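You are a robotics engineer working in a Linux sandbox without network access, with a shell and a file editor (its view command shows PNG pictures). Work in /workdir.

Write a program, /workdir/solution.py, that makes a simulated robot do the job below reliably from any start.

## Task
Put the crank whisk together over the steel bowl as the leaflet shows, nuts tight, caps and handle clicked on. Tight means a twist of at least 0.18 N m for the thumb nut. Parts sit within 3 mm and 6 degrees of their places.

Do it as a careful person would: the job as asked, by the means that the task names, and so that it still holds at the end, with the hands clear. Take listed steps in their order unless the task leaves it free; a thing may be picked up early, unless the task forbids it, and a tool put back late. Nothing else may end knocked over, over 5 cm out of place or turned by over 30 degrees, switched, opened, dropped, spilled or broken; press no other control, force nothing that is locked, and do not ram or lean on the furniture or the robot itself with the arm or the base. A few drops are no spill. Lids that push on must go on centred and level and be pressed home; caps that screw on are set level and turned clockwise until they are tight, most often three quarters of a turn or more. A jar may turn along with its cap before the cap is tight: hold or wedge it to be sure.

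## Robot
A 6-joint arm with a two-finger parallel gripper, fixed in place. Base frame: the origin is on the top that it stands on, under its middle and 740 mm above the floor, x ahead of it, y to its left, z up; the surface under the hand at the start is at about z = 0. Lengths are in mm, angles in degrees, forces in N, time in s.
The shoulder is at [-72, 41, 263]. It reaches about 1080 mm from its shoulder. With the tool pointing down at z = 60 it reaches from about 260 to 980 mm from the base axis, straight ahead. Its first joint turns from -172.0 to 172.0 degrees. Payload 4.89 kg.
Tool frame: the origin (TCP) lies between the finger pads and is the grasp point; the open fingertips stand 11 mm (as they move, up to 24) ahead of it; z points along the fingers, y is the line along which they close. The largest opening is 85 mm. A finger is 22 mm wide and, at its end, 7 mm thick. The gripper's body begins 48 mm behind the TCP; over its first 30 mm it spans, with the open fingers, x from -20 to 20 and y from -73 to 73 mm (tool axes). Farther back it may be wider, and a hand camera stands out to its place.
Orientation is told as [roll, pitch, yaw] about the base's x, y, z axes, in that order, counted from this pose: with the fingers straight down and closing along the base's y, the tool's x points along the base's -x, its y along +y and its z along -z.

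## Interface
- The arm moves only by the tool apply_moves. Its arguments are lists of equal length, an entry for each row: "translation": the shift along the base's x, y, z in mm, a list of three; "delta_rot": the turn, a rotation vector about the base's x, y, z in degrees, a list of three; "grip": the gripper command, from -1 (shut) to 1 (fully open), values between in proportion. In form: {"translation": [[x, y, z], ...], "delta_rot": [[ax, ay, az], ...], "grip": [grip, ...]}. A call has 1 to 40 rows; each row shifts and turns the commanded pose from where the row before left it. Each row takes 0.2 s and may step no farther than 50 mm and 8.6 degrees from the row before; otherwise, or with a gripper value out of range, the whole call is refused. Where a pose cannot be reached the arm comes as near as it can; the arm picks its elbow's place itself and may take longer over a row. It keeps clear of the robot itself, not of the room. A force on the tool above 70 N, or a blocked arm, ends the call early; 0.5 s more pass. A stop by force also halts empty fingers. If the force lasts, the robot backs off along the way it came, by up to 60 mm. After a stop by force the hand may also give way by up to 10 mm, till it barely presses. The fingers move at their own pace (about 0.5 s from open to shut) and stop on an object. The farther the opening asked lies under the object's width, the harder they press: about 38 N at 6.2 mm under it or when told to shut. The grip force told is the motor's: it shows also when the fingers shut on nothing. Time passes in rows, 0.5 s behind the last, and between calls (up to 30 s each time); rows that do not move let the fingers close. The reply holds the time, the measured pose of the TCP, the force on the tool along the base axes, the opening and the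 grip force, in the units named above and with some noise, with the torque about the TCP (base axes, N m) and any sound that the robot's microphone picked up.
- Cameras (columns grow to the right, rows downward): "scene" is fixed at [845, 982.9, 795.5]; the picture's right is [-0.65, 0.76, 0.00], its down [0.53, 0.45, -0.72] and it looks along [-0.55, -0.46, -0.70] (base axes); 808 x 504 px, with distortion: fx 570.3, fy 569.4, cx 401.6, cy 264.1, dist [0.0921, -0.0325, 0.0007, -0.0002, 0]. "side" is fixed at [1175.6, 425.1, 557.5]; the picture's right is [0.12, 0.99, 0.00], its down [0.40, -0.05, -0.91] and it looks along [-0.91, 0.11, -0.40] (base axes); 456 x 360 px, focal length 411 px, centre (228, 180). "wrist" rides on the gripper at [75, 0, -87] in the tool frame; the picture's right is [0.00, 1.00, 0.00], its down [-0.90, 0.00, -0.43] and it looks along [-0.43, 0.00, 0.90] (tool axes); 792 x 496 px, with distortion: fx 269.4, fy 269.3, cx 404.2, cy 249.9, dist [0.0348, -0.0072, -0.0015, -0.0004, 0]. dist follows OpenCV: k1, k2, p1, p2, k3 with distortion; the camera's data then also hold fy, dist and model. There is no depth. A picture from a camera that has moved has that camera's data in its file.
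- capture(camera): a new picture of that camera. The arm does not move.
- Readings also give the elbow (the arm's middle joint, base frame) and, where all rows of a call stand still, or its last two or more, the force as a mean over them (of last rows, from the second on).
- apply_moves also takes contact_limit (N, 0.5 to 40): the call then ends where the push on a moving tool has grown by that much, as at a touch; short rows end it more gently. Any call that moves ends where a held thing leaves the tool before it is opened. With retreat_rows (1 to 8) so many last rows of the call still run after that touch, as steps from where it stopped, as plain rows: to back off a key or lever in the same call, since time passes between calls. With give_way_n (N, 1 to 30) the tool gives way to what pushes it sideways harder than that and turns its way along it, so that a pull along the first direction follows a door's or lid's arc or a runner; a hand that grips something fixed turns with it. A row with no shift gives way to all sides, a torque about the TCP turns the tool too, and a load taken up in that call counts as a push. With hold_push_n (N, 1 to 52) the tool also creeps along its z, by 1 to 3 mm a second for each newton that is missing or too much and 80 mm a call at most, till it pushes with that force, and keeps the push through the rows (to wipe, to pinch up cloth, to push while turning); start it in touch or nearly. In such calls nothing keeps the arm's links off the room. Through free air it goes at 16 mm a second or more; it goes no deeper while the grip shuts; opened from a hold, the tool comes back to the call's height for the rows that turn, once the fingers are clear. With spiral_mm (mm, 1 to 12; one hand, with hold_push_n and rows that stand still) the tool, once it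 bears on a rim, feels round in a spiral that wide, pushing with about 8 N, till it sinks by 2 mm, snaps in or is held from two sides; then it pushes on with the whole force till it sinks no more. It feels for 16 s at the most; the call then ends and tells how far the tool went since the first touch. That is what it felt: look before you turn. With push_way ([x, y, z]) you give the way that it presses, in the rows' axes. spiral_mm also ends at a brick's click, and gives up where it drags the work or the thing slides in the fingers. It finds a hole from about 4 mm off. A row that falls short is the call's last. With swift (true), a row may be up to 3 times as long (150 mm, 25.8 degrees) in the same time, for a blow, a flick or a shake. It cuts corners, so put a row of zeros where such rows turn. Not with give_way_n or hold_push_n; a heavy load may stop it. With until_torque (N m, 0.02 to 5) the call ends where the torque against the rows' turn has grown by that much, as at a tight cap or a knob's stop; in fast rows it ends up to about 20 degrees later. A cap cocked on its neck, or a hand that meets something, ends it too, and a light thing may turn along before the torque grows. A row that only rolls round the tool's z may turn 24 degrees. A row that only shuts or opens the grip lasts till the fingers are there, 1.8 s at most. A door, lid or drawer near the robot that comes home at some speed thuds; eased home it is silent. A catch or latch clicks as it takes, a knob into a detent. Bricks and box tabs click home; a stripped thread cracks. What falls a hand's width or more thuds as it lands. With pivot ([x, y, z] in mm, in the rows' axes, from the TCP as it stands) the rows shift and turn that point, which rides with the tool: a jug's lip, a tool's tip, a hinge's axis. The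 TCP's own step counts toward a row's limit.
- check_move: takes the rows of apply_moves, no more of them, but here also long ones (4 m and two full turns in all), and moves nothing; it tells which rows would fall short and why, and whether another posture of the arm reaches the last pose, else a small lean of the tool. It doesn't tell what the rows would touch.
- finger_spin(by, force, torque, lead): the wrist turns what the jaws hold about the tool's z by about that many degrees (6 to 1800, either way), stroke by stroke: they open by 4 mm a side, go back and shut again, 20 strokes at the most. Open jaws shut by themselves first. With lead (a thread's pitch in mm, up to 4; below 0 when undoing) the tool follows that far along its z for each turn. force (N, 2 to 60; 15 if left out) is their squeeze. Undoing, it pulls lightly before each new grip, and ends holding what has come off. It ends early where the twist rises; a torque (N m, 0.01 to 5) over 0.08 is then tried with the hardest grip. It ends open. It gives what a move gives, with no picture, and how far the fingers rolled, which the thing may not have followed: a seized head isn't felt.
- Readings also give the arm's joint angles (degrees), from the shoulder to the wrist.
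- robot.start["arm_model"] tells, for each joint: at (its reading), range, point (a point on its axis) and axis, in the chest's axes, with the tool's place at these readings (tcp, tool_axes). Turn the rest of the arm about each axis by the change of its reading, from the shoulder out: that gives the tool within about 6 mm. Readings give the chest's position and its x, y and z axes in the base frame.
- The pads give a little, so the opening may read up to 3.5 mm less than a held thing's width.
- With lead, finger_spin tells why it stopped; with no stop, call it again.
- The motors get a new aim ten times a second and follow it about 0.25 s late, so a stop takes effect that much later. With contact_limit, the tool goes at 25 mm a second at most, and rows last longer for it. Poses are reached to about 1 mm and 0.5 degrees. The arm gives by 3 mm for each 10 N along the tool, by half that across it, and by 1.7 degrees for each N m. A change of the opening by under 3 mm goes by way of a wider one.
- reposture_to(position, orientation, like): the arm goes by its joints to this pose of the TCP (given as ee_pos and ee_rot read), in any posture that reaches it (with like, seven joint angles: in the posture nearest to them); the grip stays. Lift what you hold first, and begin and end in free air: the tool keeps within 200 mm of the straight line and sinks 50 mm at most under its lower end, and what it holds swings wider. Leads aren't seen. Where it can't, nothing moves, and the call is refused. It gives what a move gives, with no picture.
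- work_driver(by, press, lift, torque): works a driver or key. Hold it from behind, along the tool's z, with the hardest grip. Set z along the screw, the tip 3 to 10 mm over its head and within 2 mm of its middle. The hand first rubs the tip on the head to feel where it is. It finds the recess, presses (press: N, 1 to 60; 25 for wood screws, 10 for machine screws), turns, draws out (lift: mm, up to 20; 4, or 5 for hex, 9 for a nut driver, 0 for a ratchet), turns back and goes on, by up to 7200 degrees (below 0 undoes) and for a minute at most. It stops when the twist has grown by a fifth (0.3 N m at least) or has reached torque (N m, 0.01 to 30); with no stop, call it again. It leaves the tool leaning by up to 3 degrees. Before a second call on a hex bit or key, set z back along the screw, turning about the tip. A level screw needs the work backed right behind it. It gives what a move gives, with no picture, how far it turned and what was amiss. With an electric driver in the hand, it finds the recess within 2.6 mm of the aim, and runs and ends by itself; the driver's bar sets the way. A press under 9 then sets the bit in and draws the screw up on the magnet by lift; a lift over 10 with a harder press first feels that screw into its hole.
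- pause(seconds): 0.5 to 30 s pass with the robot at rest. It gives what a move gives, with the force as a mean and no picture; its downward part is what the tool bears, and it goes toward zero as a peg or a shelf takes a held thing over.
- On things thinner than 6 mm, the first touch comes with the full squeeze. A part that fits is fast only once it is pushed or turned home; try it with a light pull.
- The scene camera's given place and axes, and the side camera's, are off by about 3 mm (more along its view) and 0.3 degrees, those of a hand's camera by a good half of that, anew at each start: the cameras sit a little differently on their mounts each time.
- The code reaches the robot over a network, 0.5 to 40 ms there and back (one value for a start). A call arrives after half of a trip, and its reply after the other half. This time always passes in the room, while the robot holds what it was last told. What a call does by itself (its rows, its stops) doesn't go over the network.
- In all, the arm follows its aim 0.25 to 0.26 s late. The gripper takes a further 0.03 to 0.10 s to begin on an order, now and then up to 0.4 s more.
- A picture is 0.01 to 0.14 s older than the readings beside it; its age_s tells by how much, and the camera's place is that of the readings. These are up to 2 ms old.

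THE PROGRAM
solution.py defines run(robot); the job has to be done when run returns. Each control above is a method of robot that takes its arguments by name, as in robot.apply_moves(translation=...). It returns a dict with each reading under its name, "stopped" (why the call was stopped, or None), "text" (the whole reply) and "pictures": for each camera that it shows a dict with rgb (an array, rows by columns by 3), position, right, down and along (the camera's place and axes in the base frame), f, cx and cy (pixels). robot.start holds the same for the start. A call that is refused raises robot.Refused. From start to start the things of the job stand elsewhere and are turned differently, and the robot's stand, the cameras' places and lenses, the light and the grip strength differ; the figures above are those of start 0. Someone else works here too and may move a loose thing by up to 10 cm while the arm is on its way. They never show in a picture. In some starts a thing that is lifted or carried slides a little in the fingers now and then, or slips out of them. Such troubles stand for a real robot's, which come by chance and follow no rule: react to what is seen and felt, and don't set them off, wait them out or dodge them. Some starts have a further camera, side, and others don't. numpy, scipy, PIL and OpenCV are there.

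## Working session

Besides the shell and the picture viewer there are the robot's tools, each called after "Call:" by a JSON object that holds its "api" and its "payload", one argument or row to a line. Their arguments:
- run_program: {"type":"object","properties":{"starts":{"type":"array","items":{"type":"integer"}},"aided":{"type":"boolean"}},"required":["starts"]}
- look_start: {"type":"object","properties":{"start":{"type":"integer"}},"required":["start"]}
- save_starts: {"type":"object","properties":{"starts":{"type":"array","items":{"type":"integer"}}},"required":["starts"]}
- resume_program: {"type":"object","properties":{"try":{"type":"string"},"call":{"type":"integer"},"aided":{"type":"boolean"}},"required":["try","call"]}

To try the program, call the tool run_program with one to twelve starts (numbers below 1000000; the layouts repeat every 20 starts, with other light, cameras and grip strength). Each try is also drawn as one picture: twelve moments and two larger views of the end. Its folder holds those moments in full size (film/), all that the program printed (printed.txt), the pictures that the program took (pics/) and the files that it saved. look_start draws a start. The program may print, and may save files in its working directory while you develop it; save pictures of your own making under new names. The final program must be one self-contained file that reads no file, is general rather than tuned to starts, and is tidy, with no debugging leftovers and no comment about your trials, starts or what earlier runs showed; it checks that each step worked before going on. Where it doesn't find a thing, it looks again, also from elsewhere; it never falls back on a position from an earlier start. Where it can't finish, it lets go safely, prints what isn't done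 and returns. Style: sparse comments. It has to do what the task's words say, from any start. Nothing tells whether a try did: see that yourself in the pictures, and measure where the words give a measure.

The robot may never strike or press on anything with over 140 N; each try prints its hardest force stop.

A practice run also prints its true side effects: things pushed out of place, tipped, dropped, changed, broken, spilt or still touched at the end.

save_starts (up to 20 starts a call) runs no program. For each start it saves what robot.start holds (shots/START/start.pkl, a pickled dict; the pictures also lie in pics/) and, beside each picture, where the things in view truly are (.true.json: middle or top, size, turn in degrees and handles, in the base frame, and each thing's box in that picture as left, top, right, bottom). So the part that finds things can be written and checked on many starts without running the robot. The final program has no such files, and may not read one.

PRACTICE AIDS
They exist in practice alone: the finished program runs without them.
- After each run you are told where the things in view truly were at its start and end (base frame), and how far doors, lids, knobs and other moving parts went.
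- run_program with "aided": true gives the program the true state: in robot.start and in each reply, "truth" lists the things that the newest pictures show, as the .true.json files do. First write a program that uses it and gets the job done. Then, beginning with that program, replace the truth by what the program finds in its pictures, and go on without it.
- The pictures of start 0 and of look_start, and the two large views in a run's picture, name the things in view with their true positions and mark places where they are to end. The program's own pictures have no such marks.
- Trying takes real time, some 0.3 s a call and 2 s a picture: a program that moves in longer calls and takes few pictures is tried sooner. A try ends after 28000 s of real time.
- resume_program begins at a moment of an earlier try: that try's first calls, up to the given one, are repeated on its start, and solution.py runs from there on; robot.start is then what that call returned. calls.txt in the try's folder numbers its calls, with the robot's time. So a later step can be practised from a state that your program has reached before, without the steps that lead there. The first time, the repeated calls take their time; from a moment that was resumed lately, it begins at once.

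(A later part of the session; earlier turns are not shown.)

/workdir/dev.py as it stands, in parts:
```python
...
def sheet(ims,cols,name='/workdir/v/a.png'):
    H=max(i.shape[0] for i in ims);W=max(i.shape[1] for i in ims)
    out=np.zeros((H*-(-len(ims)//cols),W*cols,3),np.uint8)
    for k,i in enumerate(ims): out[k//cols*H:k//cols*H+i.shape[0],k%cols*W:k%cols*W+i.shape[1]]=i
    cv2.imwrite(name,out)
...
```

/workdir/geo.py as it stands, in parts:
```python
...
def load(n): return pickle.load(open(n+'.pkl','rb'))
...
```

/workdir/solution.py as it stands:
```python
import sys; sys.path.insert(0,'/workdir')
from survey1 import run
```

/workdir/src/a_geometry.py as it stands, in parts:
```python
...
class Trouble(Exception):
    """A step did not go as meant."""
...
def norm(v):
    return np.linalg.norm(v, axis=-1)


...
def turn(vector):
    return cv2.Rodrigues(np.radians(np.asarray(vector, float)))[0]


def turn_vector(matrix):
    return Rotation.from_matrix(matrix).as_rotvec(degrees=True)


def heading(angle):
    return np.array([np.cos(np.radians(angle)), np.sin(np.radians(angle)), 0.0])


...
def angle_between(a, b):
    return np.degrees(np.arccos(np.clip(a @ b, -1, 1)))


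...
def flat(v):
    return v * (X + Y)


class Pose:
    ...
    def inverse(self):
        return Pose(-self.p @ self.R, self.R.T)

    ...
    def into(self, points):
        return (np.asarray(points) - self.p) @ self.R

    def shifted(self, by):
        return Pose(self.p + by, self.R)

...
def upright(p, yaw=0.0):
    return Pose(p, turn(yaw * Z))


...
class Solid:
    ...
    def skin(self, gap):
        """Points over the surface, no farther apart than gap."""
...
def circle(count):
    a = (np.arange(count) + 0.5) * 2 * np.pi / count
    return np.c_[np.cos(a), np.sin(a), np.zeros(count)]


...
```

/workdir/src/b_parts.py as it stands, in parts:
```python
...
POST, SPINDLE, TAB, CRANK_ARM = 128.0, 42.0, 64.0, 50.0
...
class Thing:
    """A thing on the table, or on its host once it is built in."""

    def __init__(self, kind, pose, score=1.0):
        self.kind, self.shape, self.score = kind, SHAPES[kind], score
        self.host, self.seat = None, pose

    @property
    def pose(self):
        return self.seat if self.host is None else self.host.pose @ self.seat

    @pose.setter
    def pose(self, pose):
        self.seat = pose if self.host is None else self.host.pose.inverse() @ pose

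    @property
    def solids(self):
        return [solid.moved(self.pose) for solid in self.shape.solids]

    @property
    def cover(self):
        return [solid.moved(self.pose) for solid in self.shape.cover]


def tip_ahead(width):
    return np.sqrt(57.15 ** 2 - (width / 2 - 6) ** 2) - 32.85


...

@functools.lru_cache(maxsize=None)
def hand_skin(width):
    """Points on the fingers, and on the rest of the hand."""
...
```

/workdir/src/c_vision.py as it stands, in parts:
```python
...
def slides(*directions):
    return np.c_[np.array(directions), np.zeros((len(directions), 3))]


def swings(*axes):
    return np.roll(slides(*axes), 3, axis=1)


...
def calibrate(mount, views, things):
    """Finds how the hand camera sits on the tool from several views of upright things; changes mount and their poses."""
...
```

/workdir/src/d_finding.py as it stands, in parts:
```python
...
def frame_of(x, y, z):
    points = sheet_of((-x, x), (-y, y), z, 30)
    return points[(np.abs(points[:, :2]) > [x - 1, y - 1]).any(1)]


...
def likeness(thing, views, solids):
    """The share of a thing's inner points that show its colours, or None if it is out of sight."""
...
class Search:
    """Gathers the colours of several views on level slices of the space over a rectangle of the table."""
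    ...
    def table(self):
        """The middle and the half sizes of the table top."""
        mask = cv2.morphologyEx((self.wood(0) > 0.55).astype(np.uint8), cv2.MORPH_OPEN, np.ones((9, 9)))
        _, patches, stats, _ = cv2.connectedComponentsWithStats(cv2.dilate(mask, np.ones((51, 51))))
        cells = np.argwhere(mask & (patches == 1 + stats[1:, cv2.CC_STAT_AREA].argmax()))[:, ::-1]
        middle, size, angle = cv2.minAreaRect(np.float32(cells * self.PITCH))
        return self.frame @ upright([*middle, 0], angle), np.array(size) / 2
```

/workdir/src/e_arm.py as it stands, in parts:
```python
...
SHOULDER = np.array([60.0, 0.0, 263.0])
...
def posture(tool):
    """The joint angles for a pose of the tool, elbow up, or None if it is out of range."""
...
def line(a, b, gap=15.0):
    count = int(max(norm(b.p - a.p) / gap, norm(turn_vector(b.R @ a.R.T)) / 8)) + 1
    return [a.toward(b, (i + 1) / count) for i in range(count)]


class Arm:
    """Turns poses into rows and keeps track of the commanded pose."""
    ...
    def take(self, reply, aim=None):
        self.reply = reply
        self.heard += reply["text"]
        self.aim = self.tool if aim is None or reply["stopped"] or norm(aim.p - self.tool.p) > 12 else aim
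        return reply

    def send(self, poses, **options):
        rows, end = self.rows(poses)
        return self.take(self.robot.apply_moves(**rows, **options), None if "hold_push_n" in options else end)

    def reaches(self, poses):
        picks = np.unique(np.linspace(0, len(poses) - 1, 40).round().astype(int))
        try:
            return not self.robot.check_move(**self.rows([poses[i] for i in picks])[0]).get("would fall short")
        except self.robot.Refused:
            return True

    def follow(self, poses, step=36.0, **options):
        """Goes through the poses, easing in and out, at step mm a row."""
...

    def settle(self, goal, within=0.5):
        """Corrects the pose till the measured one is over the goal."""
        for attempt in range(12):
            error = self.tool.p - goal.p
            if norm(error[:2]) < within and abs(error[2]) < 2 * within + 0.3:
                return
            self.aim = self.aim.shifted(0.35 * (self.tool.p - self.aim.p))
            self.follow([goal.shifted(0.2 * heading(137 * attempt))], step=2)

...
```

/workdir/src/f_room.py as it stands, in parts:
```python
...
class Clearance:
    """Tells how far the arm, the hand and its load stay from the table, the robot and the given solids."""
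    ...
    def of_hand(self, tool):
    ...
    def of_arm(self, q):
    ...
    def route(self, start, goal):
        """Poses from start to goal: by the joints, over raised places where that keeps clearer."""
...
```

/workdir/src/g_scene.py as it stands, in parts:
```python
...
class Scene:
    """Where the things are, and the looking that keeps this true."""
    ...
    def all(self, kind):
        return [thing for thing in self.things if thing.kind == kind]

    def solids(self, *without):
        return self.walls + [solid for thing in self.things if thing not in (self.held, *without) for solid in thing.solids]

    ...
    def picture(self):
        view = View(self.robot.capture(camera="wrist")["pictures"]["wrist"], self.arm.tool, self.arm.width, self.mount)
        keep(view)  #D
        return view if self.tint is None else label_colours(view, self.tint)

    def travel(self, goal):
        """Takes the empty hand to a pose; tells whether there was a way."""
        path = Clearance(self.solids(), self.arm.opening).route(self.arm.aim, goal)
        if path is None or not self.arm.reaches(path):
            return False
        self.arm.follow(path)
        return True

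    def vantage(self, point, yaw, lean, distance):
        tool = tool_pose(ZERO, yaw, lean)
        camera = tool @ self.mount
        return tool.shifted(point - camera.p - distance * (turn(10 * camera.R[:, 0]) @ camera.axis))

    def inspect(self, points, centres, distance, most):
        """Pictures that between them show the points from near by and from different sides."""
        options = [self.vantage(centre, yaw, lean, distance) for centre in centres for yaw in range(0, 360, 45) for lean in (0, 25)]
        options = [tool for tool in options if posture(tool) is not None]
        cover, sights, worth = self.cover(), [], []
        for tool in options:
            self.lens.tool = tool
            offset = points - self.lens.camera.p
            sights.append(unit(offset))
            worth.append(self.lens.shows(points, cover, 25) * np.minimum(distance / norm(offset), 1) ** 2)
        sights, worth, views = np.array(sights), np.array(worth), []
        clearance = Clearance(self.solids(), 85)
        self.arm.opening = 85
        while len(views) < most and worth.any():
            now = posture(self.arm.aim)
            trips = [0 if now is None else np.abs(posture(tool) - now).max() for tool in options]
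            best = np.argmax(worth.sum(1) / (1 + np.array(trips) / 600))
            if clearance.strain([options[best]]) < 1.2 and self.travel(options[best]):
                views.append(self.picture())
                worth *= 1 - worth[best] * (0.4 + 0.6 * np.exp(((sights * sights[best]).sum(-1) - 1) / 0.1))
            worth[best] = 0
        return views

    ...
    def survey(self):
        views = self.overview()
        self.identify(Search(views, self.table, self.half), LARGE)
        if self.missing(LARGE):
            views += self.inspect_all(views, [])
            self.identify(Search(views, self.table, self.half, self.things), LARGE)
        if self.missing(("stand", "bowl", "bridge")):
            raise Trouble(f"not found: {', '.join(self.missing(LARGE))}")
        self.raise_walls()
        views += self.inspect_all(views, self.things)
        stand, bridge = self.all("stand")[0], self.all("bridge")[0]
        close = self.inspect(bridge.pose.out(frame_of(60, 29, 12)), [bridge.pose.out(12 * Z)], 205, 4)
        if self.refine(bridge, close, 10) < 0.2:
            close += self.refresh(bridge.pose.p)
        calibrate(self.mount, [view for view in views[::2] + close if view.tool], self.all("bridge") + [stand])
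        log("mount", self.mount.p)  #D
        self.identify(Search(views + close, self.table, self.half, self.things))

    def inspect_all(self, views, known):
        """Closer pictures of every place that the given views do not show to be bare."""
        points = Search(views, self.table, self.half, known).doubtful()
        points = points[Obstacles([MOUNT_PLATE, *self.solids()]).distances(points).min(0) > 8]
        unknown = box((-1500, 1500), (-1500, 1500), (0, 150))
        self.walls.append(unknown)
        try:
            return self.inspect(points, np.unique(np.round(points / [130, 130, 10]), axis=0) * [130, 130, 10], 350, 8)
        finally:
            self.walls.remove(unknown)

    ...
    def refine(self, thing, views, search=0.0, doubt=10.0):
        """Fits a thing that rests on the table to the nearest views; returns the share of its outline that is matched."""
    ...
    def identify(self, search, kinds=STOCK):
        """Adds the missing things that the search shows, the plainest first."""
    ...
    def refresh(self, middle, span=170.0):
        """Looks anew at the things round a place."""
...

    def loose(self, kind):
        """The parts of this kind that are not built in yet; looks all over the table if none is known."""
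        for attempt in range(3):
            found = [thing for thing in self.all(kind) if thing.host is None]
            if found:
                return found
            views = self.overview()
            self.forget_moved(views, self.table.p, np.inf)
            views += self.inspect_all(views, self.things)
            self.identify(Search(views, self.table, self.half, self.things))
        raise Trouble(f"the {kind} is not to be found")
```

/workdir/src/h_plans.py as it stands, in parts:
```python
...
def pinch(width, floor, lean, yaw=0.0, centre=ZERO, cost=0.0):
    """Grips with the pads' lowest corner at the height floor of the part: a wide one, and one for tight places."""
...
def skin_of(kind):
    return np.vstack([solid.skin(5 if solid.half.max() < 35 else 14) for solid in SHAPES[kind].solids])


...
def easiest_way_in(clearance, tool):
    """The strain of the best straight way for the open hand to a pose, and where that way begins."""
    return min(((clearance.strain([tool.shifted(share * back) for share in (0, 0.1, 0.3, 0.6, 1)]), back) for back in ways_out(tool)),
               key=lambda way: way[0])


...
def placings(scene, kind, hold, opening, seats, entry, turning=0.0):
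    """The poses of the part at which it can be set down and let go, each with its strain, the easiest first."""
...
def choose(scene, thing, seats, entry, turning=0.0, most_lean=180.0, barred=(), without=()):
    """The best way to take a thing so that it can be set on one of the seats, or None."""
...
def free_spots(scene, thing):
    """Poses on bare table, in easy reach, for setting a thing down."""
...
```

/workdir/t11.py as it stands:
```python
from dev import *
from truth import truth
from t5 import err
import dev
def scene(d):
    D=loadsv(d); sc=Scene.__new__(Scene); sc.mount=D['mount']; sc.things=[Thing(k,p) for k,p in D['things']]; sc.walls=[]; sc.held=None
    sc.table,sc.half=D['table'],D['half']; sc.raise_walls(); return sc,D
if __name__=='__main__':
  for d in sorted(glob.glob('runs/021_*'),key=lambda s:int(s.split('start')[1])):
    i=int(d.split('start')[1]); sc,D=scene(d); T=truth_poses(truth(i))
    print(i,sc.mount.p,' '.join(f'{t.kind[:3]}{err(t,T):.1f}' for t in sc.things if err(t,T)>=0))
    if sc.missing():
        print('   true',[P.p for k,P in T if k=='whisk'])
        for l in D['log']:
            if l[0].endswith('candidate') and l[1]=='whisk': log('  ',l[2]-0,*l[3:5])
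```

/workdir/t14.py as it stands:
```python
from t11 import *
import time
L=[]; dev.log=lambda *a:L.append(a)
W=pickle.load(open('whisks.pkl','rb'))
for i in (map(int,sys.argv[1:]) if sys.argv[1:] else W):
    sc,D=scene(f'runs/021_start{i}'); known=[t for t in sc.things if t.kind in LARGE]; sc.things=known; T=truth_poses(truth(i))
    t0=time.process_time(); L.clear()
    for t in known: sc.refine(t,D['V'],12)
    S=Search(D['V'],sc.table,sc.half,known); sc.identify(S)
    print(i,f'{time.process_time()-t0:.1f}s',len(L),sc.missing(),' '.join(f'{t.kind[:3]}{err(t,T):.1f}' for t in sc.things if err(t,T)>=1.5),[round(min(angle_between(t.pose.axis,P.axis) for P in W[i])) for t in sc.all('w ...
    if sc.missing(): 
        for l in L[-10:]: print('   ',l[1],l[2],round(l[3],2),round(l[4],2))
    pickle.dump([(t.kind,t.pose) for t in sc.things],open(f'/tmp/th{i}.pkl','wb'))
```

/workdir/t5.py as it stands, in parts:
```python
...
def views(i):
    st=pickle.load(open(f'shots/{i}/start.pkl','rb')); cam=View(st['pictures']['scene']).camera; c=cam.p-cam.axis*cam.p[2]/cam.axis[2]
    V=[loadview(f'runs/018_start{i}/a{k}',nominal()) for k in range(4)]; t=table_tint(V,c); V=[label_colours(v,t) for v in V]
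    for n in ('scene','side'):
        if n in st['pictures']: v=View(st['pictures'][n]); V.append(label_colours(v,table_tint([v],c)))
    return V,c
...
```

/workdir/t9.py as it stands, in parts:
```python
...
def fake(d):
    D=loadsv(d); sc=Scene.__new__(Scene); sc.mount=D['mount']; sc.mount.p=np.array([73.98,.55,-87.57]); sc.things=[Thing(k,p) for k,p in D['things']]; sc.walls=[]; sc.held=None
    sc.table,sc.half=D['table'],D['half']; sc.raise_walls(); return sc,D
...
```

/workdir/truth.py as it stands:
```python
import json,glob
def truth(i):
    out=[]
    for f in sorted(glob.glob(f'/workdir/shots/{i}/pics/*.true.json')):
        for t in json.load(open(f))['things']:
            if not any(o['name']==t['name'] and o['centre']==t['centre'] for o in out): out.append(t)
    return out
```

```bash
cd /workdir
python3 - <<'EOF'
p='src/e_arm.py'; s=open(p).read()
s=s.replace('''    @property
    def width(self):''','''    pose = tool

    @property
    def width(self):''')
a=s.index("    def settle(self"); 
s=s[:a]+'''    def feel(self, goal, limit, step=4.0):
        """Goes straight to a pose unless something is in the way; tells whether it got there."""
        return not self.send(line(self.aim, goal, step)[:40], contact_limit=limit)["stopped"] and norm(self.tool.p - goal.p) < 5

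    def settle(self, goal, within=0.5):
        """Corrects the pose till the measured one is over the goal."""
        for attempt in range(12):
            error = self.tool.p - goal.p
            if norm(error[:2]) < within and abs(error[2]) < 2 * within + 0.3 and norm(turn_vector(self.tool.R @ goal.R.T)) < 0.25:
                return
            drift = self.tool.p - self.aim.p
            self.aim = Pose(self.aim.p + np.where(np.abs(drift) > 1.3, 0.8, 0.35) * drift, self.tool.R)
            self.follow([goal.shifted(0.2 * heading(137 * attempt))], step=3)

    def grip(self, opening):
        self.opening = opening
        return self.send([self.aim])

    def press(self, force, rows=5, **options):
        return self.send([self.aim] * rows, hold_push_n=force, push_way=[0, 0, -1], **options)

    def ease(self):
        """Takes the push off the tool."""
        self.follow([self.aim.shifted(0.25 * np.clip(self.reply["force"][2], 0.5, 50) * Z)], step=2)
        self.aim = self.tool
'''
s=s.replace('''        self.heard += reply["text"]
''','''        self.heard += reply["text"]
        note(reply)  #D
''')
open(p,'w').write(s)

p='src/g_scene.py'; s=open(p).read()
a=s.index("    def travel(self"); b=s.index("    def vantage(self")
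s=s[:a]+'''    def clearance(self):
        if self.held is None:
            return Clearance(self.solids(), self.arm.opening)
        return Clearance(self.solids(), self.arm.width, self.held.seat.out(skin_of(self.held.kind)))

    def travel(self, goal):
        """Takes the hand to a pose; tells whether there was a way."""
        path = self.clearance().route(self.arm.aim, goal)
        if path is None or not self.arm.reaches(path):
            return False
        self.arm.follow(path, 36.0 if self.held is None else 26.0)
        return True

'''+s[b:]
s=s.replace('''        clearance = Clearance(self.solids(), 85)
        self.arm.opening = 85
''','''        self.arm.opening = 85 if self.held is None else self.arm.opening
        clearance = self.clearance()
''')
a=s.index("        views += self.inspect_all(views, self.things)\n        stand, bridge"); b=s.index("    def inspect_all(self")
s=s[:a]+'''        views += self.inspect_all(views, self.things)
        for attempt in range(3):
            bridge = self.loose("bridge")[0]
            close = self.inspect(bridge.pose.out(frame_of(60, 29, 12)), [bridge.pose.out(12 * Z)], 205, 4)
            if self.refine(bridge, close[-1:], 10) > 0.25:
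                break
            self.seek(bridge)
        close = [view for view in close if likeness(bridge, [view], self.cover(bridge)) or 0 > 0.7]
        self.refine(bridge, close)
        calibrate(self.mount, [view for view in views[::2] + close if view.tool], [bridge, *self.all("stand")])
        log("mount", self.mount.p)  #D
        for thing in self.things:
            if thing is not bridge:
                self.refine(thing, views + close, 12)
        self.identify(Search(views + close, self.table, self.half, self.things))

'''+s[b:]
s=s.replace('''likeness(bridge, [view], self.cover(bridge)) or 0 > 0.7]''','''(likeness(bridge, [view], self.cover(bridge)) or 0) > 0.7]''')
s=s.replace('''    def loose(self, kind):''','''    def seek(self, thing):
        """Looks for a thing that is not where it was."""
        self.things.remove(thing)
        self.refresh(thing.pose.p, 130 + norm(LOOKS[thing.kind].inner[:, :2]).max())

    def loose(self, kind):''')
open(p,'w').write(s)

p='src/h_plans.py'; s=open(p).read()
a=s.index("@functools.lru_cache(maxsize=None)\ndef skin_of"); b=s.index("@functools.lru_cache(maxsize=None)\ndef grips_of")
sk=s[a:b]; s=s[:a]+s[b:]
open(p,'w').write(s)
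p='src/b_parts.py'; s=open(p).read()
s=s.replace("def tip_ahead(width):",sk+"def tip_ahead(width):")
open(p,'w').write(s)
EOF
cat > src/i_job.py <<'EOF'


# ---------------------------------------------------------------- the job

# How far over its seat a part first meets its host, the push that seats it, and the way it must still be screwed down.
Joint = collections.namedtuple("Joint", "entry force thread clicks", defaults=(0.0, False))
JOINTS = {"ring": Joint(5, 6), "bowl": Joint(12, 6), "spacer": Joint(65, 8), "bridge": Joint(25, 8), "nut": Joint(13, 6, thread=8),
          "whisk": Joint(99, 6), "gear": Joint(28, 6), "cap": Joint(10, 6, clicks=True), "funnel": Joint(28, 6), "crank": Joint(57, 8),
          "handle": Joint(18, 6, clicks=True), "blue cap": Joint(12, 6, clicks=True)}
TURNING = {"nut": 90.0, "gear": 35.0}
NUT_TORQUE, NUT_PITCH = 0.28, 1.25


class Job:
    def __init__(self, robot):
        self.robot, self.arm = robot, Arm(robot)
        self.scene = Scene(robot, self.arm)
        self.grip, self.safe, self.barred = None, None, []

    def assemble(self):
        self.scene.survey()
        stand = self.scene.all("stand")[0]
        self.install("ring", stand, Pose(18 * Z))
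        self.install("bowl", stand, Pose(18 * Z))
        for side in (-1, 1):
            self.install("spacer", stand, Pose([side * POST, 0, 93]))
        bridge = self.install("bridge", stand, upright(133 * Z, 0 if stand.pose.into(SHOULDER)[1] < 0 else 180))
        for side in (-1, 1):
            self.install("nut", stand, Pose([side * POST, 0, 145]))
        whisks = [self.install("whisk", bridge, Pose([side * SPINDLE, 0, 12])) for side in (-1, 1)]
        for whisk in whisks:
            self.install("gear", whisk, Pose(4 * Z))
        for whisk in whisks:
            self.install("cap", whisk, Pose(22 * Z))
        self.install("funnel", bridge, Pose([0, TAB, -16]))
        crank = self.install("crank", bridge, Pose(16 * Z))
        self.install("handle", crank, Pose([CRANK_ARM, 0, 45]))
        self.install("blue cap", bridge, Pose(61 * Z))

    def install(self, kind, host, seat):
        self.barred = []
        for attempt in range(7):
            log("==", kind, attempt, self.arm.reply["time_s"], time.process_time())  #D
            try:
                thing = self.fetch(kind, host.pose @ seat)
                self.build_in(thing, host, seat)
                return thing
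            except Trouble as trouble:
                log("TROUBLE", str(trouble))  #D
                reason = trouble
                self.recover()
        raise Trouble(f"the {kind} could not be built in: {reason}")

    # ------------------------------------------------------------ taking and setting down

    def fetch(self, kind, goal):
        """Takes a loose part in a way that suits its seat; first brings it to a better place if there is no such way."""
        scene = self.scene
        for attempt in range(4):
            things = scene.loose(kind)
            plan = cheapest(choose(scene, thing, [goal], JOINTS[kind].entry, TURNING.get(kind, 0), 1 if kind == "nut" else 180, self.barred)
                            for thing in things)
            if plan:
                self.pick(plan)
                return plan.thing
            plan = cheapest(choose(scene, thing, free_spots(scene, thing), 0, barred=self.barred) for thing in things)
            if plan is None:
                raise Trouble("no way to take it")
            self.pick(plan)
            self.set_down()
        raise Trouble("no way to take it")

    def confirm(self, thing):
        """Makes sure that a thing is where it is taken to be, and that nothing new stands by it."""
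        scene = self.scene
        view, before = scene.picture(), thing.pose
        matched = scene.refine(thing, [view], 5, doubt=4)
        share = likeness(thing, [view], scene.cover(thing))
        log("  confirm", thing.pose.p, thing.pose.p - before.p, share or -1.0, matched)  #D
        if share is not None and (share < 0.5 or matched < 0.25):
            scene.seek(thing)
            raise Trouble("it is not where it was")

    def pick(self, plan):
        arm, thing, self.grip = self.arm, plan.thing, plan.grip
        log("  plan", angle_between(plan.grip.tool.axis, -Z), plan.grip.opening, plan.cost, plan.lift)  #D
        arm.opening = plan.grip.opening
        tool = thing.pose @ plan.spin @ plan.grip.tool
        if not (self.scene.travel(tool.shifted(plan.back)) and arm.reaches([tool])):
            self.barred.append(tool)
            raise Trouble("no way there")
        self.confirm(thing)
        tool = thing.pose @ plan.spin @ plan.grip.tool
        self.safe = tool.shifted(plan.back)
        arm.settle(self.safe, 1.5)
        if not arm.feel(tool.shifted(0.03 * plan.back), 12):
            self.barred.append(tool)
            raise Trouble("the hand met something")
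        arm.settle(tool, 0.7)
        arm.grip(0)
        log("  width", arm.width, plan.grip.width)  #D
        if abs(arm.width - plan.grip.width + 0.5) > 4 or arm.width < 0.6:
            arm.grip(plan.grip.opening)
            raise Trouble("the grasp missed")
        hold = arm.tool.inverse() @ thing.pose
        hold.p[1] = (plan.spin @ plan.grip.tool).inverse().p[1]
        thing.host, thing.seat, self.scene.held = arm, hold, thing
        self.safe = tool.shifted(plan.lift[-1])
        for shift in plan.lift:
            if not arm.feel(tool.shifted(shift), 15):
                raise Trouble("it is caught")
        self.safe = None
        self.regard(self.scene.picture())

    def regard(self, view):
        """Measures how the held part sits between the fingers."""
        thing, (x, y, z) = self.scene.held, self.arm.tool.R.T
        ways = np.r_[slides(x, y, z), swings(*{"whisk": thing.pose.R.T[:2], "bowl": (X, Y), "bridge": (Z, y), "crank": (Z, y)}.get(thing.kind, [y]))]
        pose, matched = fit(thing.shape, thing.pose, [view], ways, search=3, creases=True, doubt=3)
        log("  in hand", (pose.p - thing.pose.p) @ self.arm.tool.R, turn_vector(pose.R @ thing.pose.R.T) @ self.arm.tool.R, matched)  #D
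        if matched > 0.3:
            thing.pose = pose

    def carry(self, seats, entry):
        """Takes the held part over the handiest of the seats; returns its pose there."""
        thing = self.scene.held
        for strain, pose in placings(self.scene, thing.kind, thing.seat, self.grip.width + 10, seats, entry, TURNING.get(thing.kind, 0))[:6]:
            tool = pose @ thing.seat.inverse()
            if self.scene.travel(tool.shifted((entry + 35) * Z)):
                self.safe = self.arm.aim
                return pose
        raise Trouble("no way to its place")

    def release(self, host):
        arm, thing = self.arm, self.scene.held
        pose = thing.pose
        thing.host, self.scene.held = host, None
        thing.pose = pose
        arm.grip(self.grip.width + 10)
        self.withdraw(thing)

    def withdraw(self, thing):
        arm = self.arm
        self.safe = arm.aim.shifted(easiest_way_in(Clearance(self.scene.solids(thing), arm.opening), arm.aim)[1])
        arm.follow([self.safe], 12)
        self.safe = None

    def set_down(self):
        arm, thing = self.arm, self.scene.held
        pose = self.carry(free_spots(self.scene, thing), 0)
        self.regard(self.scene.picture())
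        arm.follow([pose.shifted(8 * Z) @ thing.seat.inverse()], 8)
        arm.press(4, 8)
        arm.ease()
        self.release(None)
        self.confirm(thing)

    def recover(self):
        arm, scene = self.arm, self.scene
        if self.safe is not None:
            arm.follow([self.safe], 8)
            self.safe = None
        if scene.held is not None:
            self.set_down()

    # ------------------------------------------------------------ building in

    def locate(self, host, view):
        before = host.pose
        pose, matched = fit(host.shape, before, [view], SLIDE if host.kind == "whisk" else SLIDE_TURN, self.scene.cover(host), 3, doubt=1.5)
        log("  host", pose.p - before.p, pose.yaw - before.yaw, matched)  #D
        if matched > 0.3:
            host.pose = pose

    def build_in(self, thing, host, seat):
        arm, joint = self.arm, JOINTS[thing.kind]
        seat = host.pose.inverse() @ self.carry([host.pose @ seat], joint.entry)
        for attempt in range(3):
            view = self.scene.picture()
            self.regard(view)
            self.locate(host, view)
            goal = host.pose @ seat
            tool = goal @ thing.seat.inverse()
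            arm.follow([tool.shifted((joint.entry + 8) * Z)], 10)
            arm.settle(tool.shifted((joint.entry + 4) * Z))
            if self.lower(thing, goal, joint):
                break
            arm.follow([arm.aim.shifted((self.safe.p[2] - arm.aim.p[2]) * Z), self.safe], 8)
        else:
            raise Trouble("it does not go in")
        arm.ease()
        if joint.thread:
            self.tighten(thing, goal)
        else:
            self.release(host)
        thing.host, thing.seat = host, seat
        self.check(thing)

    def lower(self, thing, goal, joint):
        """Lets the held part down to its seat by feel."""
        arm = self.arm

        def height():
            log("   at", thing.pose.p - goal.p, np.array(arm.reply["force"]))  #D
            return thing.pose.p[2] - goal.p[2] - joint.thread

        if joint.entry > 70:
            arm.press(joint.force, 12)
        arm.press(joint.force, int(min(joint.entry, 70) / 3) + 5)
        for attempt in range(4):
            left = height()
            if left < 1.5:
                break
            if thing.kind == "gear" and 14 < left < 21:
                axis, start = Pose(thing.pose.p), arm.aim
                angles = [*np.arange(2, 33, 2.0), *np.arange(30, -1, -10.0)]
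                arm.send([axis @ upright(ZERO, (-1) ** attempt * angle) @ axis.inverse() @ start for angle in angles],
                         hold_push_n=joint.force, push_way=[0, 0, -1])
            else:
                arm.press(joint.force, spiral_mm=3)
        if joint.clicks:
            for force in (12, 20, 30):
                arm.press(force, 6)
                height()
        return height() < 1.5

    def tighten(self, thing, goal):
        arm = self.arm
        for attempt in range(5):
            arm.heard = ""
            arm.take(self.robot.finger_spin(by=1800, force=15, torque=NUT_TORQUE, lead=NUT_PITCH))
            if "rose to the torque" in arm.heard:
                break
        self.scene.held, arm.opening = None, arm.width
        thing.host, thing.seat = None, goal
        self.withdraw(thing)

    def check(self, thing):
        view = self.scene.picture()
        cover = self.scene.cover(thing)
        pose, matched = fit(thing.shape, thing.pose, [view], slides(Z, self.arm.tool.R[:, 1]), cover, 4, creases=True)
        log("  check", pose.p - thing.pose.p, matched, likeness(thing, [view], cover) or -1.0)  #D


def run(robot):
    job = Job(robot)
    try:
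        job.assemble()
    except Trouble as trouble:
        print(f"Not done: {trouble}")
    finally:  #D
        dump(job.scene)  #D
EOF
cat >> src/h_plans.py <<'EOF'


def cheapest(plans):
    return min(filter(None, plans), key=lambda plan: plan.cost, default=None)
EOF
cat > src/z_debug.py <<'EOF'


import pickle, time  #D
DEBUG = {"n": 0, "calls": 0}  #D
#D
#D
def log(*items):  #D
    def text(x):  #D
        if isinstance(x, (float, np.floating)): return f"{x:.2f}"  #D
        if isinstance(x, np.ndarray): return "[" + " ".join(f"{v:.1f}" for v in x.ravel()) + "]"  #D
        if isinstance(x, (list, tuple)): return "(" + " ".join(map(text, x)) + ")"  #D
        return str(x)  #D
    with open("log.txt", "a") as f: print(*map(text, items), file=f)  #D
#D
#D
def note(reply):  #D
    DEBUG["calls"] += 1  #D
    with open("replies.txt", "a") as f: print(DEBUG["calls"], reply["text"].replace("\n", " | "), file=f)  #D
    if reply["stopped"] or reply.get("sound") or reply.get("sounds"): log("   ! call", DEBUG["calls"], str(reply["stopped"])[:150], reply.get("sound") or reply.get("sounds") or "")  #D
#D
#D
def keep(view, scene):  #D
    DEBUG["n"] += 1  #D
    log(f"   pic {DEBUG['n']}")  #D
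    pickle.dump(dict(tool=(view.tool.p, view.tool.R), width=view.width, mount=(view.mount.p, view.mount.R), focal=view.focal, centre=view.centre, dist=view.dist, png=cv2.imencode(".png", view.rgb)[1], state=state(scene)), open(f"p{DEBUG['n']:03d}.pkl", "wb"))  #D
#D
#D
def state(scene):  #D
    hosts = [None if t.host is None else -1 if t.host is scene.arm else scene.things.index(t.host) for t in scene.things]  #D
    return dict(things=[(t.kind, t.pose.p, t.pose.R, h) for t, h in zip(scene.things, hosts)], tint=scene.tint, half=scene.half, table=None if scene.table is None else (scene.table.p, scene.table.R))  #D
#D
#D
def dump(scene):  #D
    pickle.dump(state(scene), open("end.pkl", "wb"))  #D
EOF
sed -i 's/keep(view)  #D/keep(view, self)  #D/' src/g_scene.py
cat > build.py <<'EOF'
import glob,sys
final=len(sys.argv)>1
text=''.join(open(f).read() for f in sorted(glob.glob('/workdir/src/*.py')) if not(final and 'z_debug' in f))
if final: text=''.join(l for l in text.splitlines(True) if not l.rstrip().endswith('#D'))
compile(text,'solution.py','exec'); open('/workdir/solution.py','w').write(text); print(len(text.splitlines()),'lines')
EOF
python3 build.py; grep -h -i -m3 -o "sound[^|]\{0,80\}" runs/01[0-7]*/printed.txt | head; ls runs/017_start1
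```

```text
1608 lines
bh.pkl
bh.png
br5.pkl
calls.txt
cr.pkl
cr.png
film
film.png
nh0.pkl
nh0.png
pics
printed.txt
solution.py
sp0.pkl
sp0.png
sp1.pkl
sp1.png
tmp.pkl
w0a.pkl
w0a.png
w0b.pkl
w0b.png
w0c.pkl
w0d.pkl
w0e.pkl
w0pre.pkl
wl0.png
wl00.pkl
wl090.pkl
wl1.png
wl10.pkl
wl190.pkl
```

```bash
cd /workdir && cat > t16.py <<'EOF'
from t11 import *
import time
dev.log=lambda *a:None
def walk(sc):
    stand=sc.all('stand')[0]; out=[]
    def step(kind,host,seat):
        goal=host.pose@seat; loose=[t for t in sc.all(kind) if t.host is None]
        pl=cheapest(choose(sc,t,[goal],JOINTS[kind].entry,TURNING.get(kind,0),1 if kind=='nut' else 180) for t in loose)
        tag=''
        if pl is None: tag='STAGE'; pl=cheapest(choose(sc,t,free_spots(sc,t),0) for t in loose)
        t=pl.thing if pl else loose[0]
        out.append(f'{kind[:3]}:{tag}'+(f'{angle_between(pl.grip.tool.axis,-Z):.0f}/{pl.cost:.0f}'+('*' if len(pl.lift)>1 else '') if pl else 'NONE!!!'))
        t.host=host; t.seat=seat; return t
    step("ring", stand, Pose(18 * Z)); step("bowl", stand, Pose(18 * Z))
    for side in (-1, 1): step("spacer", stand, Pose([side * POST, 0, 93]))
    bridge = step("bridge", stand, upright(133 * Z, 0 if stand.pose.into(SHOULDER)[1] < 0 else 180))
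    for side in (-1, 1): step("nut", stand, Pose([side * POST, 0, 145]))
    whisks = [step("whisk", bridge, Pose([side * SPINDLE, 0, 12])) for side in (-1, 1)]
    for whisk in whisks: step("gear", whisk, Pose(4 * Z))
    for whisk in whisks: step("cap", whisk, Pose(22 * Z))
    step("funnel", bridge, Pose([0, TAB, -16])); crank = step("crank", bridge, Pose(16 * Z))
    step("handle", crank, Pose([CRANK_ARM, 0, 45])); step("blue cap", bridge, Pose(61 * Z))
    return ' '.join(out)
if __name__=='__main__':
  for i in map(int,sys.argv[1:]):
    sc,D=scene(f'runs/021_start{i}'); sc.things=[Thing(k,p) for k,p in pickle.load(open(f'/tmp/th{i}.pkl','rb'))]; t0=time.process_time()
    print(i,walk(sc),round(time.process_time()-t0),flush=True)
EOF
python3 t16.py 1 2 3 4 6 > /tmp/o1 2>&1 & python3 t16.py 7 10 11 12 13 > /tmp/o2 2>&1; wait; cat /tmp/o1 /tmp/o2
```

```text
1 rin:0/2 bow:12/1 spa:0/2 spa:0/2 bri:STAGENONE!!! nut:0/3 nut:0/3 whi:45/4 whi:60/4* gea:0/4 gea:STAGENONE!!! cap:0/1 cap:0/1 fun:0/1* cra:0/1 han:0/2 blu:0/1 42
2 rin:30/5 bow:12/1 spa:0/2 spa:0/3 bri:0/1 nut:0/2 nut:STAGE15/2 whi:45/5 whi:STAGENONE!!! gea:0/2 gea:0/2 cap:0/1 cap:0/1 fun:0/1* cra:0/2 han:0/1 blu:0/1 41
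3 rin:0/3 bow:12/1 spa:0/1 spa:0/2 bri:0/2 nut:0/2 nut:0/2 whi:15/3 whi:45/3 gea:15/4 gea:15/4 cap:0/2 cap:STAGENONE!!! fun:0/1* cra:0/2 han:0/1 blu:15/3 78
4 rin:0/3 bow:12/1 spa:0/2 spa:15/6 bri:STAGENONE!!! nut:0/2 nut:0/2 whi:60/3 whi:STAGE90/6 gea:0/2 gea:15/4 cap:0/1 cap:0/3 fun:0/1* cra:0/2 han:0/2 blu:0/1 47
6 rin:30/5 bow:12/1 spa:0/2 spa:15/4 bri:STAGENONE!!! nut:0/2 nut:STAGE15/2 whi:15/3 whi:STAGENONE!!! gea:0/2 gea:0/2 cap:0/1 cap:0/1 fun:0/1* cra:0/4 han:0/1 blu:0/1 39
7 rin:30/5 bow:12/1 spa:0/2 spa:0/2 bri:STAGENONE!!! nut:0/2 nut:0/3 whi:STAGENONE!!! whi:STAGENONE!!! gea:0/2 gea:0/2 cap:0/1 cap:15/3 fun:15/2* cra:15/8 han:0/1 blu:15/4 39
10 rin:0/2 bow:12/1 spa:0/1 spa:15/3 bri:0/1 nut:0/2 nut:STAGE0/1 whi:30/4 whi:75/6 gea:0/2 gea:0/2 cap:0/1 cap:0/3 fun:0/1* cra:15/8 han:0/1 blu:0/1 42
11 rin:15/4 bow:12/1 spa:0/2 spa:0/2 bri:STAGENONE!!! nut:0/2 nut:STAGENONE!!! whi:60/4 whi:STAGE90/8 gea:0/2 gea:0/2 cap:0/1 cap:0/2 fun:0/1* cra:0/7 han:0/1 blu:0/1 48
12 rin:15/4 bow:12/1 spa:15/3 spa:0/2 bri:0/1 nut:0/2 nut:0/2 whi:15/3 whi:STAGENONE!!! gea:0/2 gea:STAGENONE!!! cap:0/3 cap:15/3 fun:0/1* cra:0/2 han:15/2 blu:0/1 54
13 rin:0/2 bow:12/1 spa:0/2 spa:15/3 bri:0/1 nut:0/2 nut:STAGE15/4 whi:75/7 whi:STAGENONE!!! gea:0/3 gea:30/5 cap:0/2 cap:15/3 fun:0/1* cra:0/2 han:0/1 blu:0/2 47
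```

```bash
cd /workdir && cat > topv.py <<'EOF'
from dev import *
COL={'stand':(130,130,0),'ring':(0,0,220),'bowl':(150,150,150),'bridge':(200,200,200),'rack':(60,130,200),'leaflet':(255,255,255),'funnel':(0,140,255),'crank':(0,0,255),'gear':(0,255,255),'whisk':(255,200,200),'spacer':(0,0,0),'nut':(230,230,230),'cap':(40,40,40),'handle':(40,100,170),'blue cap':(255,0,0)}
def top(things,title='',s=0.42,size=(520,520)):
    rack=[t for t in things if t.kind=='leaflet'][0]; F=rack.pose; c=F.into([t for t in things if t.kind=='stand'][0].pose.p)
    W,H=600,400; im=np.full((H,W,3),(110,150,170),np.uint8)
    px=lambda P:np.rint(np.c_[W/2+s*F.into(P)[:,0],70-s*F.into(P)[:,1]]).astype(np.int32)
    items=[(MOUNT_PLATE,(60,60,60))]+[(so,COL[t.kind]) for t in things for so in t.solids]
    for so,col in sorted(items,key=lambda a:a[0].skin(50)[:,2].max()):
        hull=cv2.convexHull(px(so.skin(8)))
        if col==COL['rack']: cv2.polylines(im,[hull],True,col,2)
        else: cv2.fillConvexPoly(im,hull,col); cv2.polylines(im,[hull],True,(70,70,70),1)
    for r in (256,925): cv2.polylines(im,[px(flat(SHOULDER)+r*circle(90))],True,(0,90,0),1)
    cv2.putText(im,title,(5,20),0,.7,(255,0,255),2); return im
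if __name__=='__main__':
    sheet([top([Thing(k,p) for k,p in pickle.load(open(f'/tmp/th{i}.pkl','rb'))],i) for i in sys.argv[1:]],3)
EOF
python3 topv.py 1 2 3 4 6 7 11 12 13
```

```text
(no output)
```

View /workdir/v/a.png

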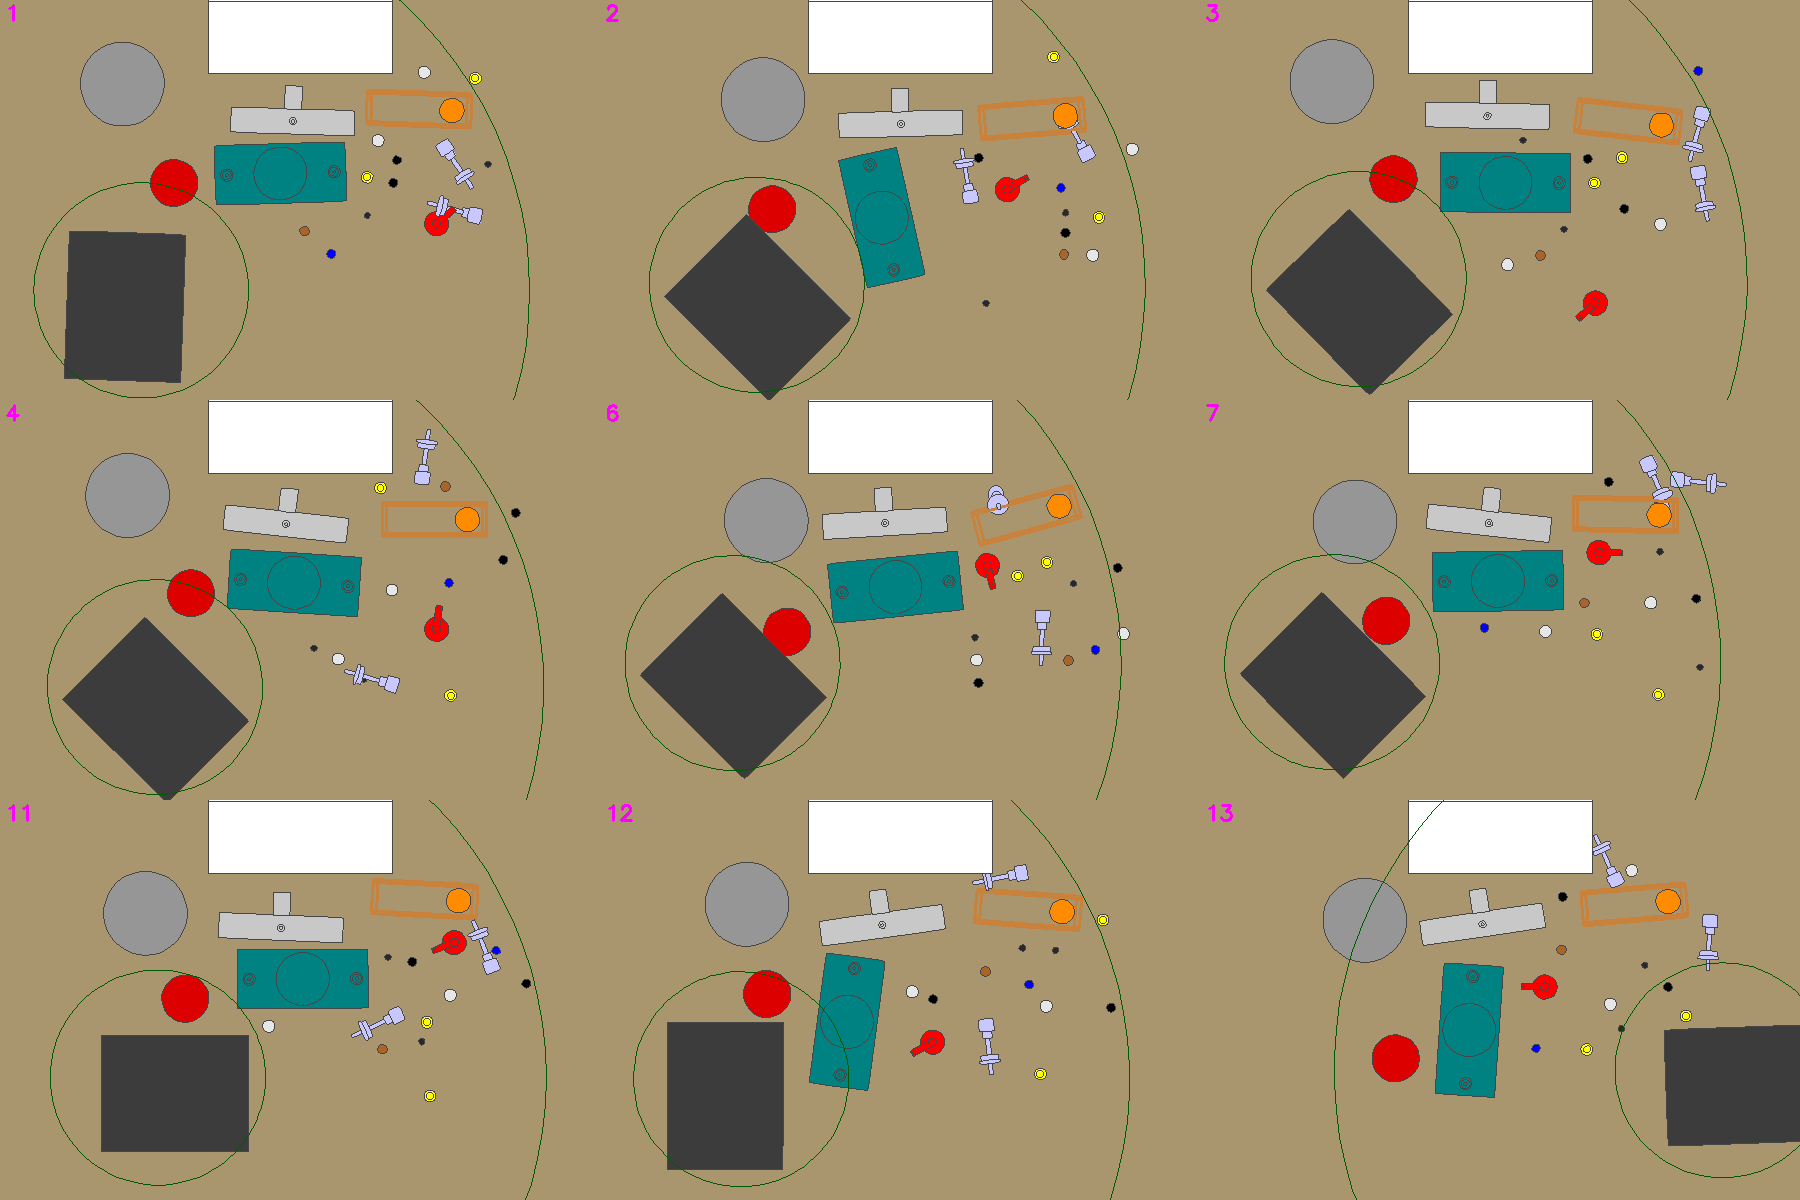

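```bash
cd /workdir && cat > t17.py <<'EOF'
from t11 import *
from t9 import fake
dev.log=lambda *a:None
def load(i):
    if i==0:
        sc,D=fake('runs/020_start0'); sc.identify(Search(D['V']+D['B']+D['K'],sc.table,sc.half,sc.things)); pickle.dump([(t.kind,t.pose) for t in sc.things],open('/tmp/th0.pkl','wb')); return sc
    sc,D=scene(f'runs/021_start{i}'); sc.things=[Thing(k,p) for k,p in pickle.load(open(f'/tmp/th{i}.pkl','rb'))]; return sc
if __name__=='__main__':
  for i,kind,w,floor,far in ((0,'gear',27,2.5,1),(1,'gear',27,2.5,1),(12,'gear',27,2.5,1),(11,'nut',28,4.5,0)):
    sc=load(i); t=sorted(sc.all(kind),key=lambda t:norm(flat(t.pose.p-SHOULDER)))[-far]
    print(i,kind,norm(flat(t.pose.p-SHOULDER)).round())
    for nofun in (0,1):
      C=Clearance(sc.solids(t,*(sc.all('funnel') if nofun else [])),w+10)
      for roll in (0,5,-5,10,-10,16,-16):
        row=[]
        for lean in (0,5,-5,10,-10,15,-15,22,-22,30,-30,45,-45):
            g=pinch(w,floor,lean)[1].tool; c=Pose(5*Z); g=(c@Pose(ZERO,turn(roll*X))@c.inverse()@g).shifted(abs(np.sin(np.radians(roll)))*w/2*Z); best=-99
            for yaw in range(0,360,6):
                T=t.pose@upright(ZERO,yaw)@g; q=posture(T)
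                if q is not None: best=max(best,min(C.of_hand(T),C.of_arm(q)))
            row.append(f'{best:4.0f}')
        print('  ',nofun,f'{roll:3d}',*row)
EOF
python3 t17.py
```

```text
0 gear 982.0
   0   0  -99  -99  -99  -99  -99  -14  -18   -9   -9   -9   -9  -15  -15
   0   5  -99  -99  -99  -99  -99  -13  -15   -9  -10  -10   -9  -15  -14
   0  -5  -99  -99  -99  -99  -99  -16  -13  -10   -9   -9  -10  -14  -15
   0  10  -99  -99  -99  -99  -99  -10  -10   -7   -9   -6   -9  -16  -14
   0 -10  -99  -99  -99  -99  -99  -10  -10   -8   -7   -9   -6  -14  -16
   0  16  -11   -8   -6   -3   -5   -1   -1   -1   -5   -1   -1  -15  -13
   0 -16  -11   -6   -8   -5   -3   -1   -1   -1   -1   -1   -1  -13  -15
   1   0  -99  -99  -99  -99  -99   -8   -7   -8   -8   -8   -8  -15  -15
   1   5  -99  -99  -99  -99  -99   -9   -8   -8   -8   -7   -9  -15  -14
   1  -5  -99  -99  -99  -99  -99   -8   -9   -8   -8   -9   -7  -14  -15
   1  10  -99  -99  -99  -99  -99   -8   -7   -7   -8   -6   -8  -16  -14
   1 -10  -99  -99  -99  -99  -99   -8   -8   -8   -7   -8   -6  -14  -16
   1  16   -1   -1   -1   -1   -1   -1   -1   -1   -1   -1   -1  -15  -13
   1 -16   -1   -1   -1   -1   -1   -1   -1   -1   -1   -1   -1  -13  -15
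1 gear 942.0
   0   0  -99   -5   -5   -7   -7   -7   -7   -4   -4    7    7   -9   -9
   0   5   -0   -7   -2   -7   -7   -0   -7    2   -5    9    1   -9  -10
   0  -5   -2   -5   -7   -7   -7   -7   -0   -5    2    1    9  -10   -9
   0  10    2    3    1    8   -2   13   -6   11   -6   11   -1   -9   -9
   0 -10   -6   -7   -2   -7    3   -7    6   -6   10   -1   10   -9   -9
   0  16   -1   -1   -1   -1   -1   -1   -1   -1   -1   -1   -1   -6   -3
   0 -16   -1   -1   -1   -1   -1   -1   -1   -1   -1   -1   -1   -3   -6
   1   0  -99   -5   -4   -7   -7   -6   -6   -4   -4    7    7   -9   -9
   1   5   -0   -6   -2   -7   -7   -0   -7    2   -5    9    1   -9   -9
   1  -5   -2   -5   -5   -7   -7   -7   -0   -5    2    1    9   -9   -9
   1  10    2    3    1    8   -2   13   -6   11   -6   11   -1   -9   -9
   1 -10   -6   -7   -2   -7    4   -7    8   -6   11   -1   11   -9   -9
   1  16   -1   -1   -1   -1   -1   -1   -1   -1   -1   -1   -1   -6   -3
   1 -16   -1   -1   -1   -1   -1   -1   -1   -1   -1   -1   -1   -3   -6
12 gear 941.0
   0   0  -99   -5   -4   -6   -6   -6   -6   -6   -6   -5   -5   -3   -3
   0   5   -6   -1   -5   -5   -7   -7   -6   -8   -7   -6   -3    2    1
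   0  -5   -0   -5   -1   -7   -6   -6   -8   -7   -8   -3   -6    1    2
   0  10   -7    3   -4   -1   -1   -6    1   -7    2   -6    5    4    8
   0 -10    0    3    3    8   -3    6   -7    5   -7    5   -6    8    4
   0  16   -1   -1   -1   -1   -1   -1   -1   -1   -1   -1   -1   -1   -1
   0 -16   -1   -1   -1   -1   -1   -1   -1   -1   -1   -1   -1   -1   -1
   1   0  -99   -5   -4   -6   -6   -6   -5   -6   -6   -5   -5   -3   -3
   1   5   -6   -1   -5   -5   -7   -7   -6   -8   -7   -6   -3    2    1
   1  -5   -0   -5   -1   -7   -6   -6   -6   -7   -7   -3   -6    1    2
   1  10   -5    3   -2   -1    4   -6    6   -7    5   -6    5    4    8
   1 -10    0    3    3    8   -3    6   -7    5   -7    5   -6    8    4
   1  16   -1   -1   -1   -1   -1   -1   -1   -1   -1   -1   -1   -1   -1
   1 -16   -1   -1   -1   -1   -1   -1   -1   -1   -1   -1   -1   -1   -1
11 nut 291.0
   0   0   16   18   16   19   19   19   19   18   18   13   13   11   11
   0   5   13   18   19   18   19   18   22   14   22   10   19   10   13
   0  -5   16   19   15   19   18   22   18   22   14   19   10   -2   10
   0  10   15   15   19   15   20   14   22    9   23    9   22    9   15
   0 -10   17   19   16   20   15   22   14   23    9   22    9   11    9
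   0  16   16   11   20   12   22    8   22   10   24   12   21   10   13
   0 -16   19   20   11   22   12   22    9   24   10   21   12   12   10
   1   0   16   18   16   19   19   19   19   18   18   13   13   11   11
   1   5   13   18   19   18   19   18   22   14   22   10   19   10   13
   1  -5   16   19   15   19   18   22   18   22   14   19   10   -2   10
   1  10   15   15   19   15   20   14   22    9   23    9   22    9   15
   1 -10   17   19   16   20   15   22   14   23    9   22    9   11    9
   1  16   16   11   20   12   22    8   22   10   24   12   21   10   13
   1 -16   19   20   11   22   12   22    9   24   10   21   12   12   10
```

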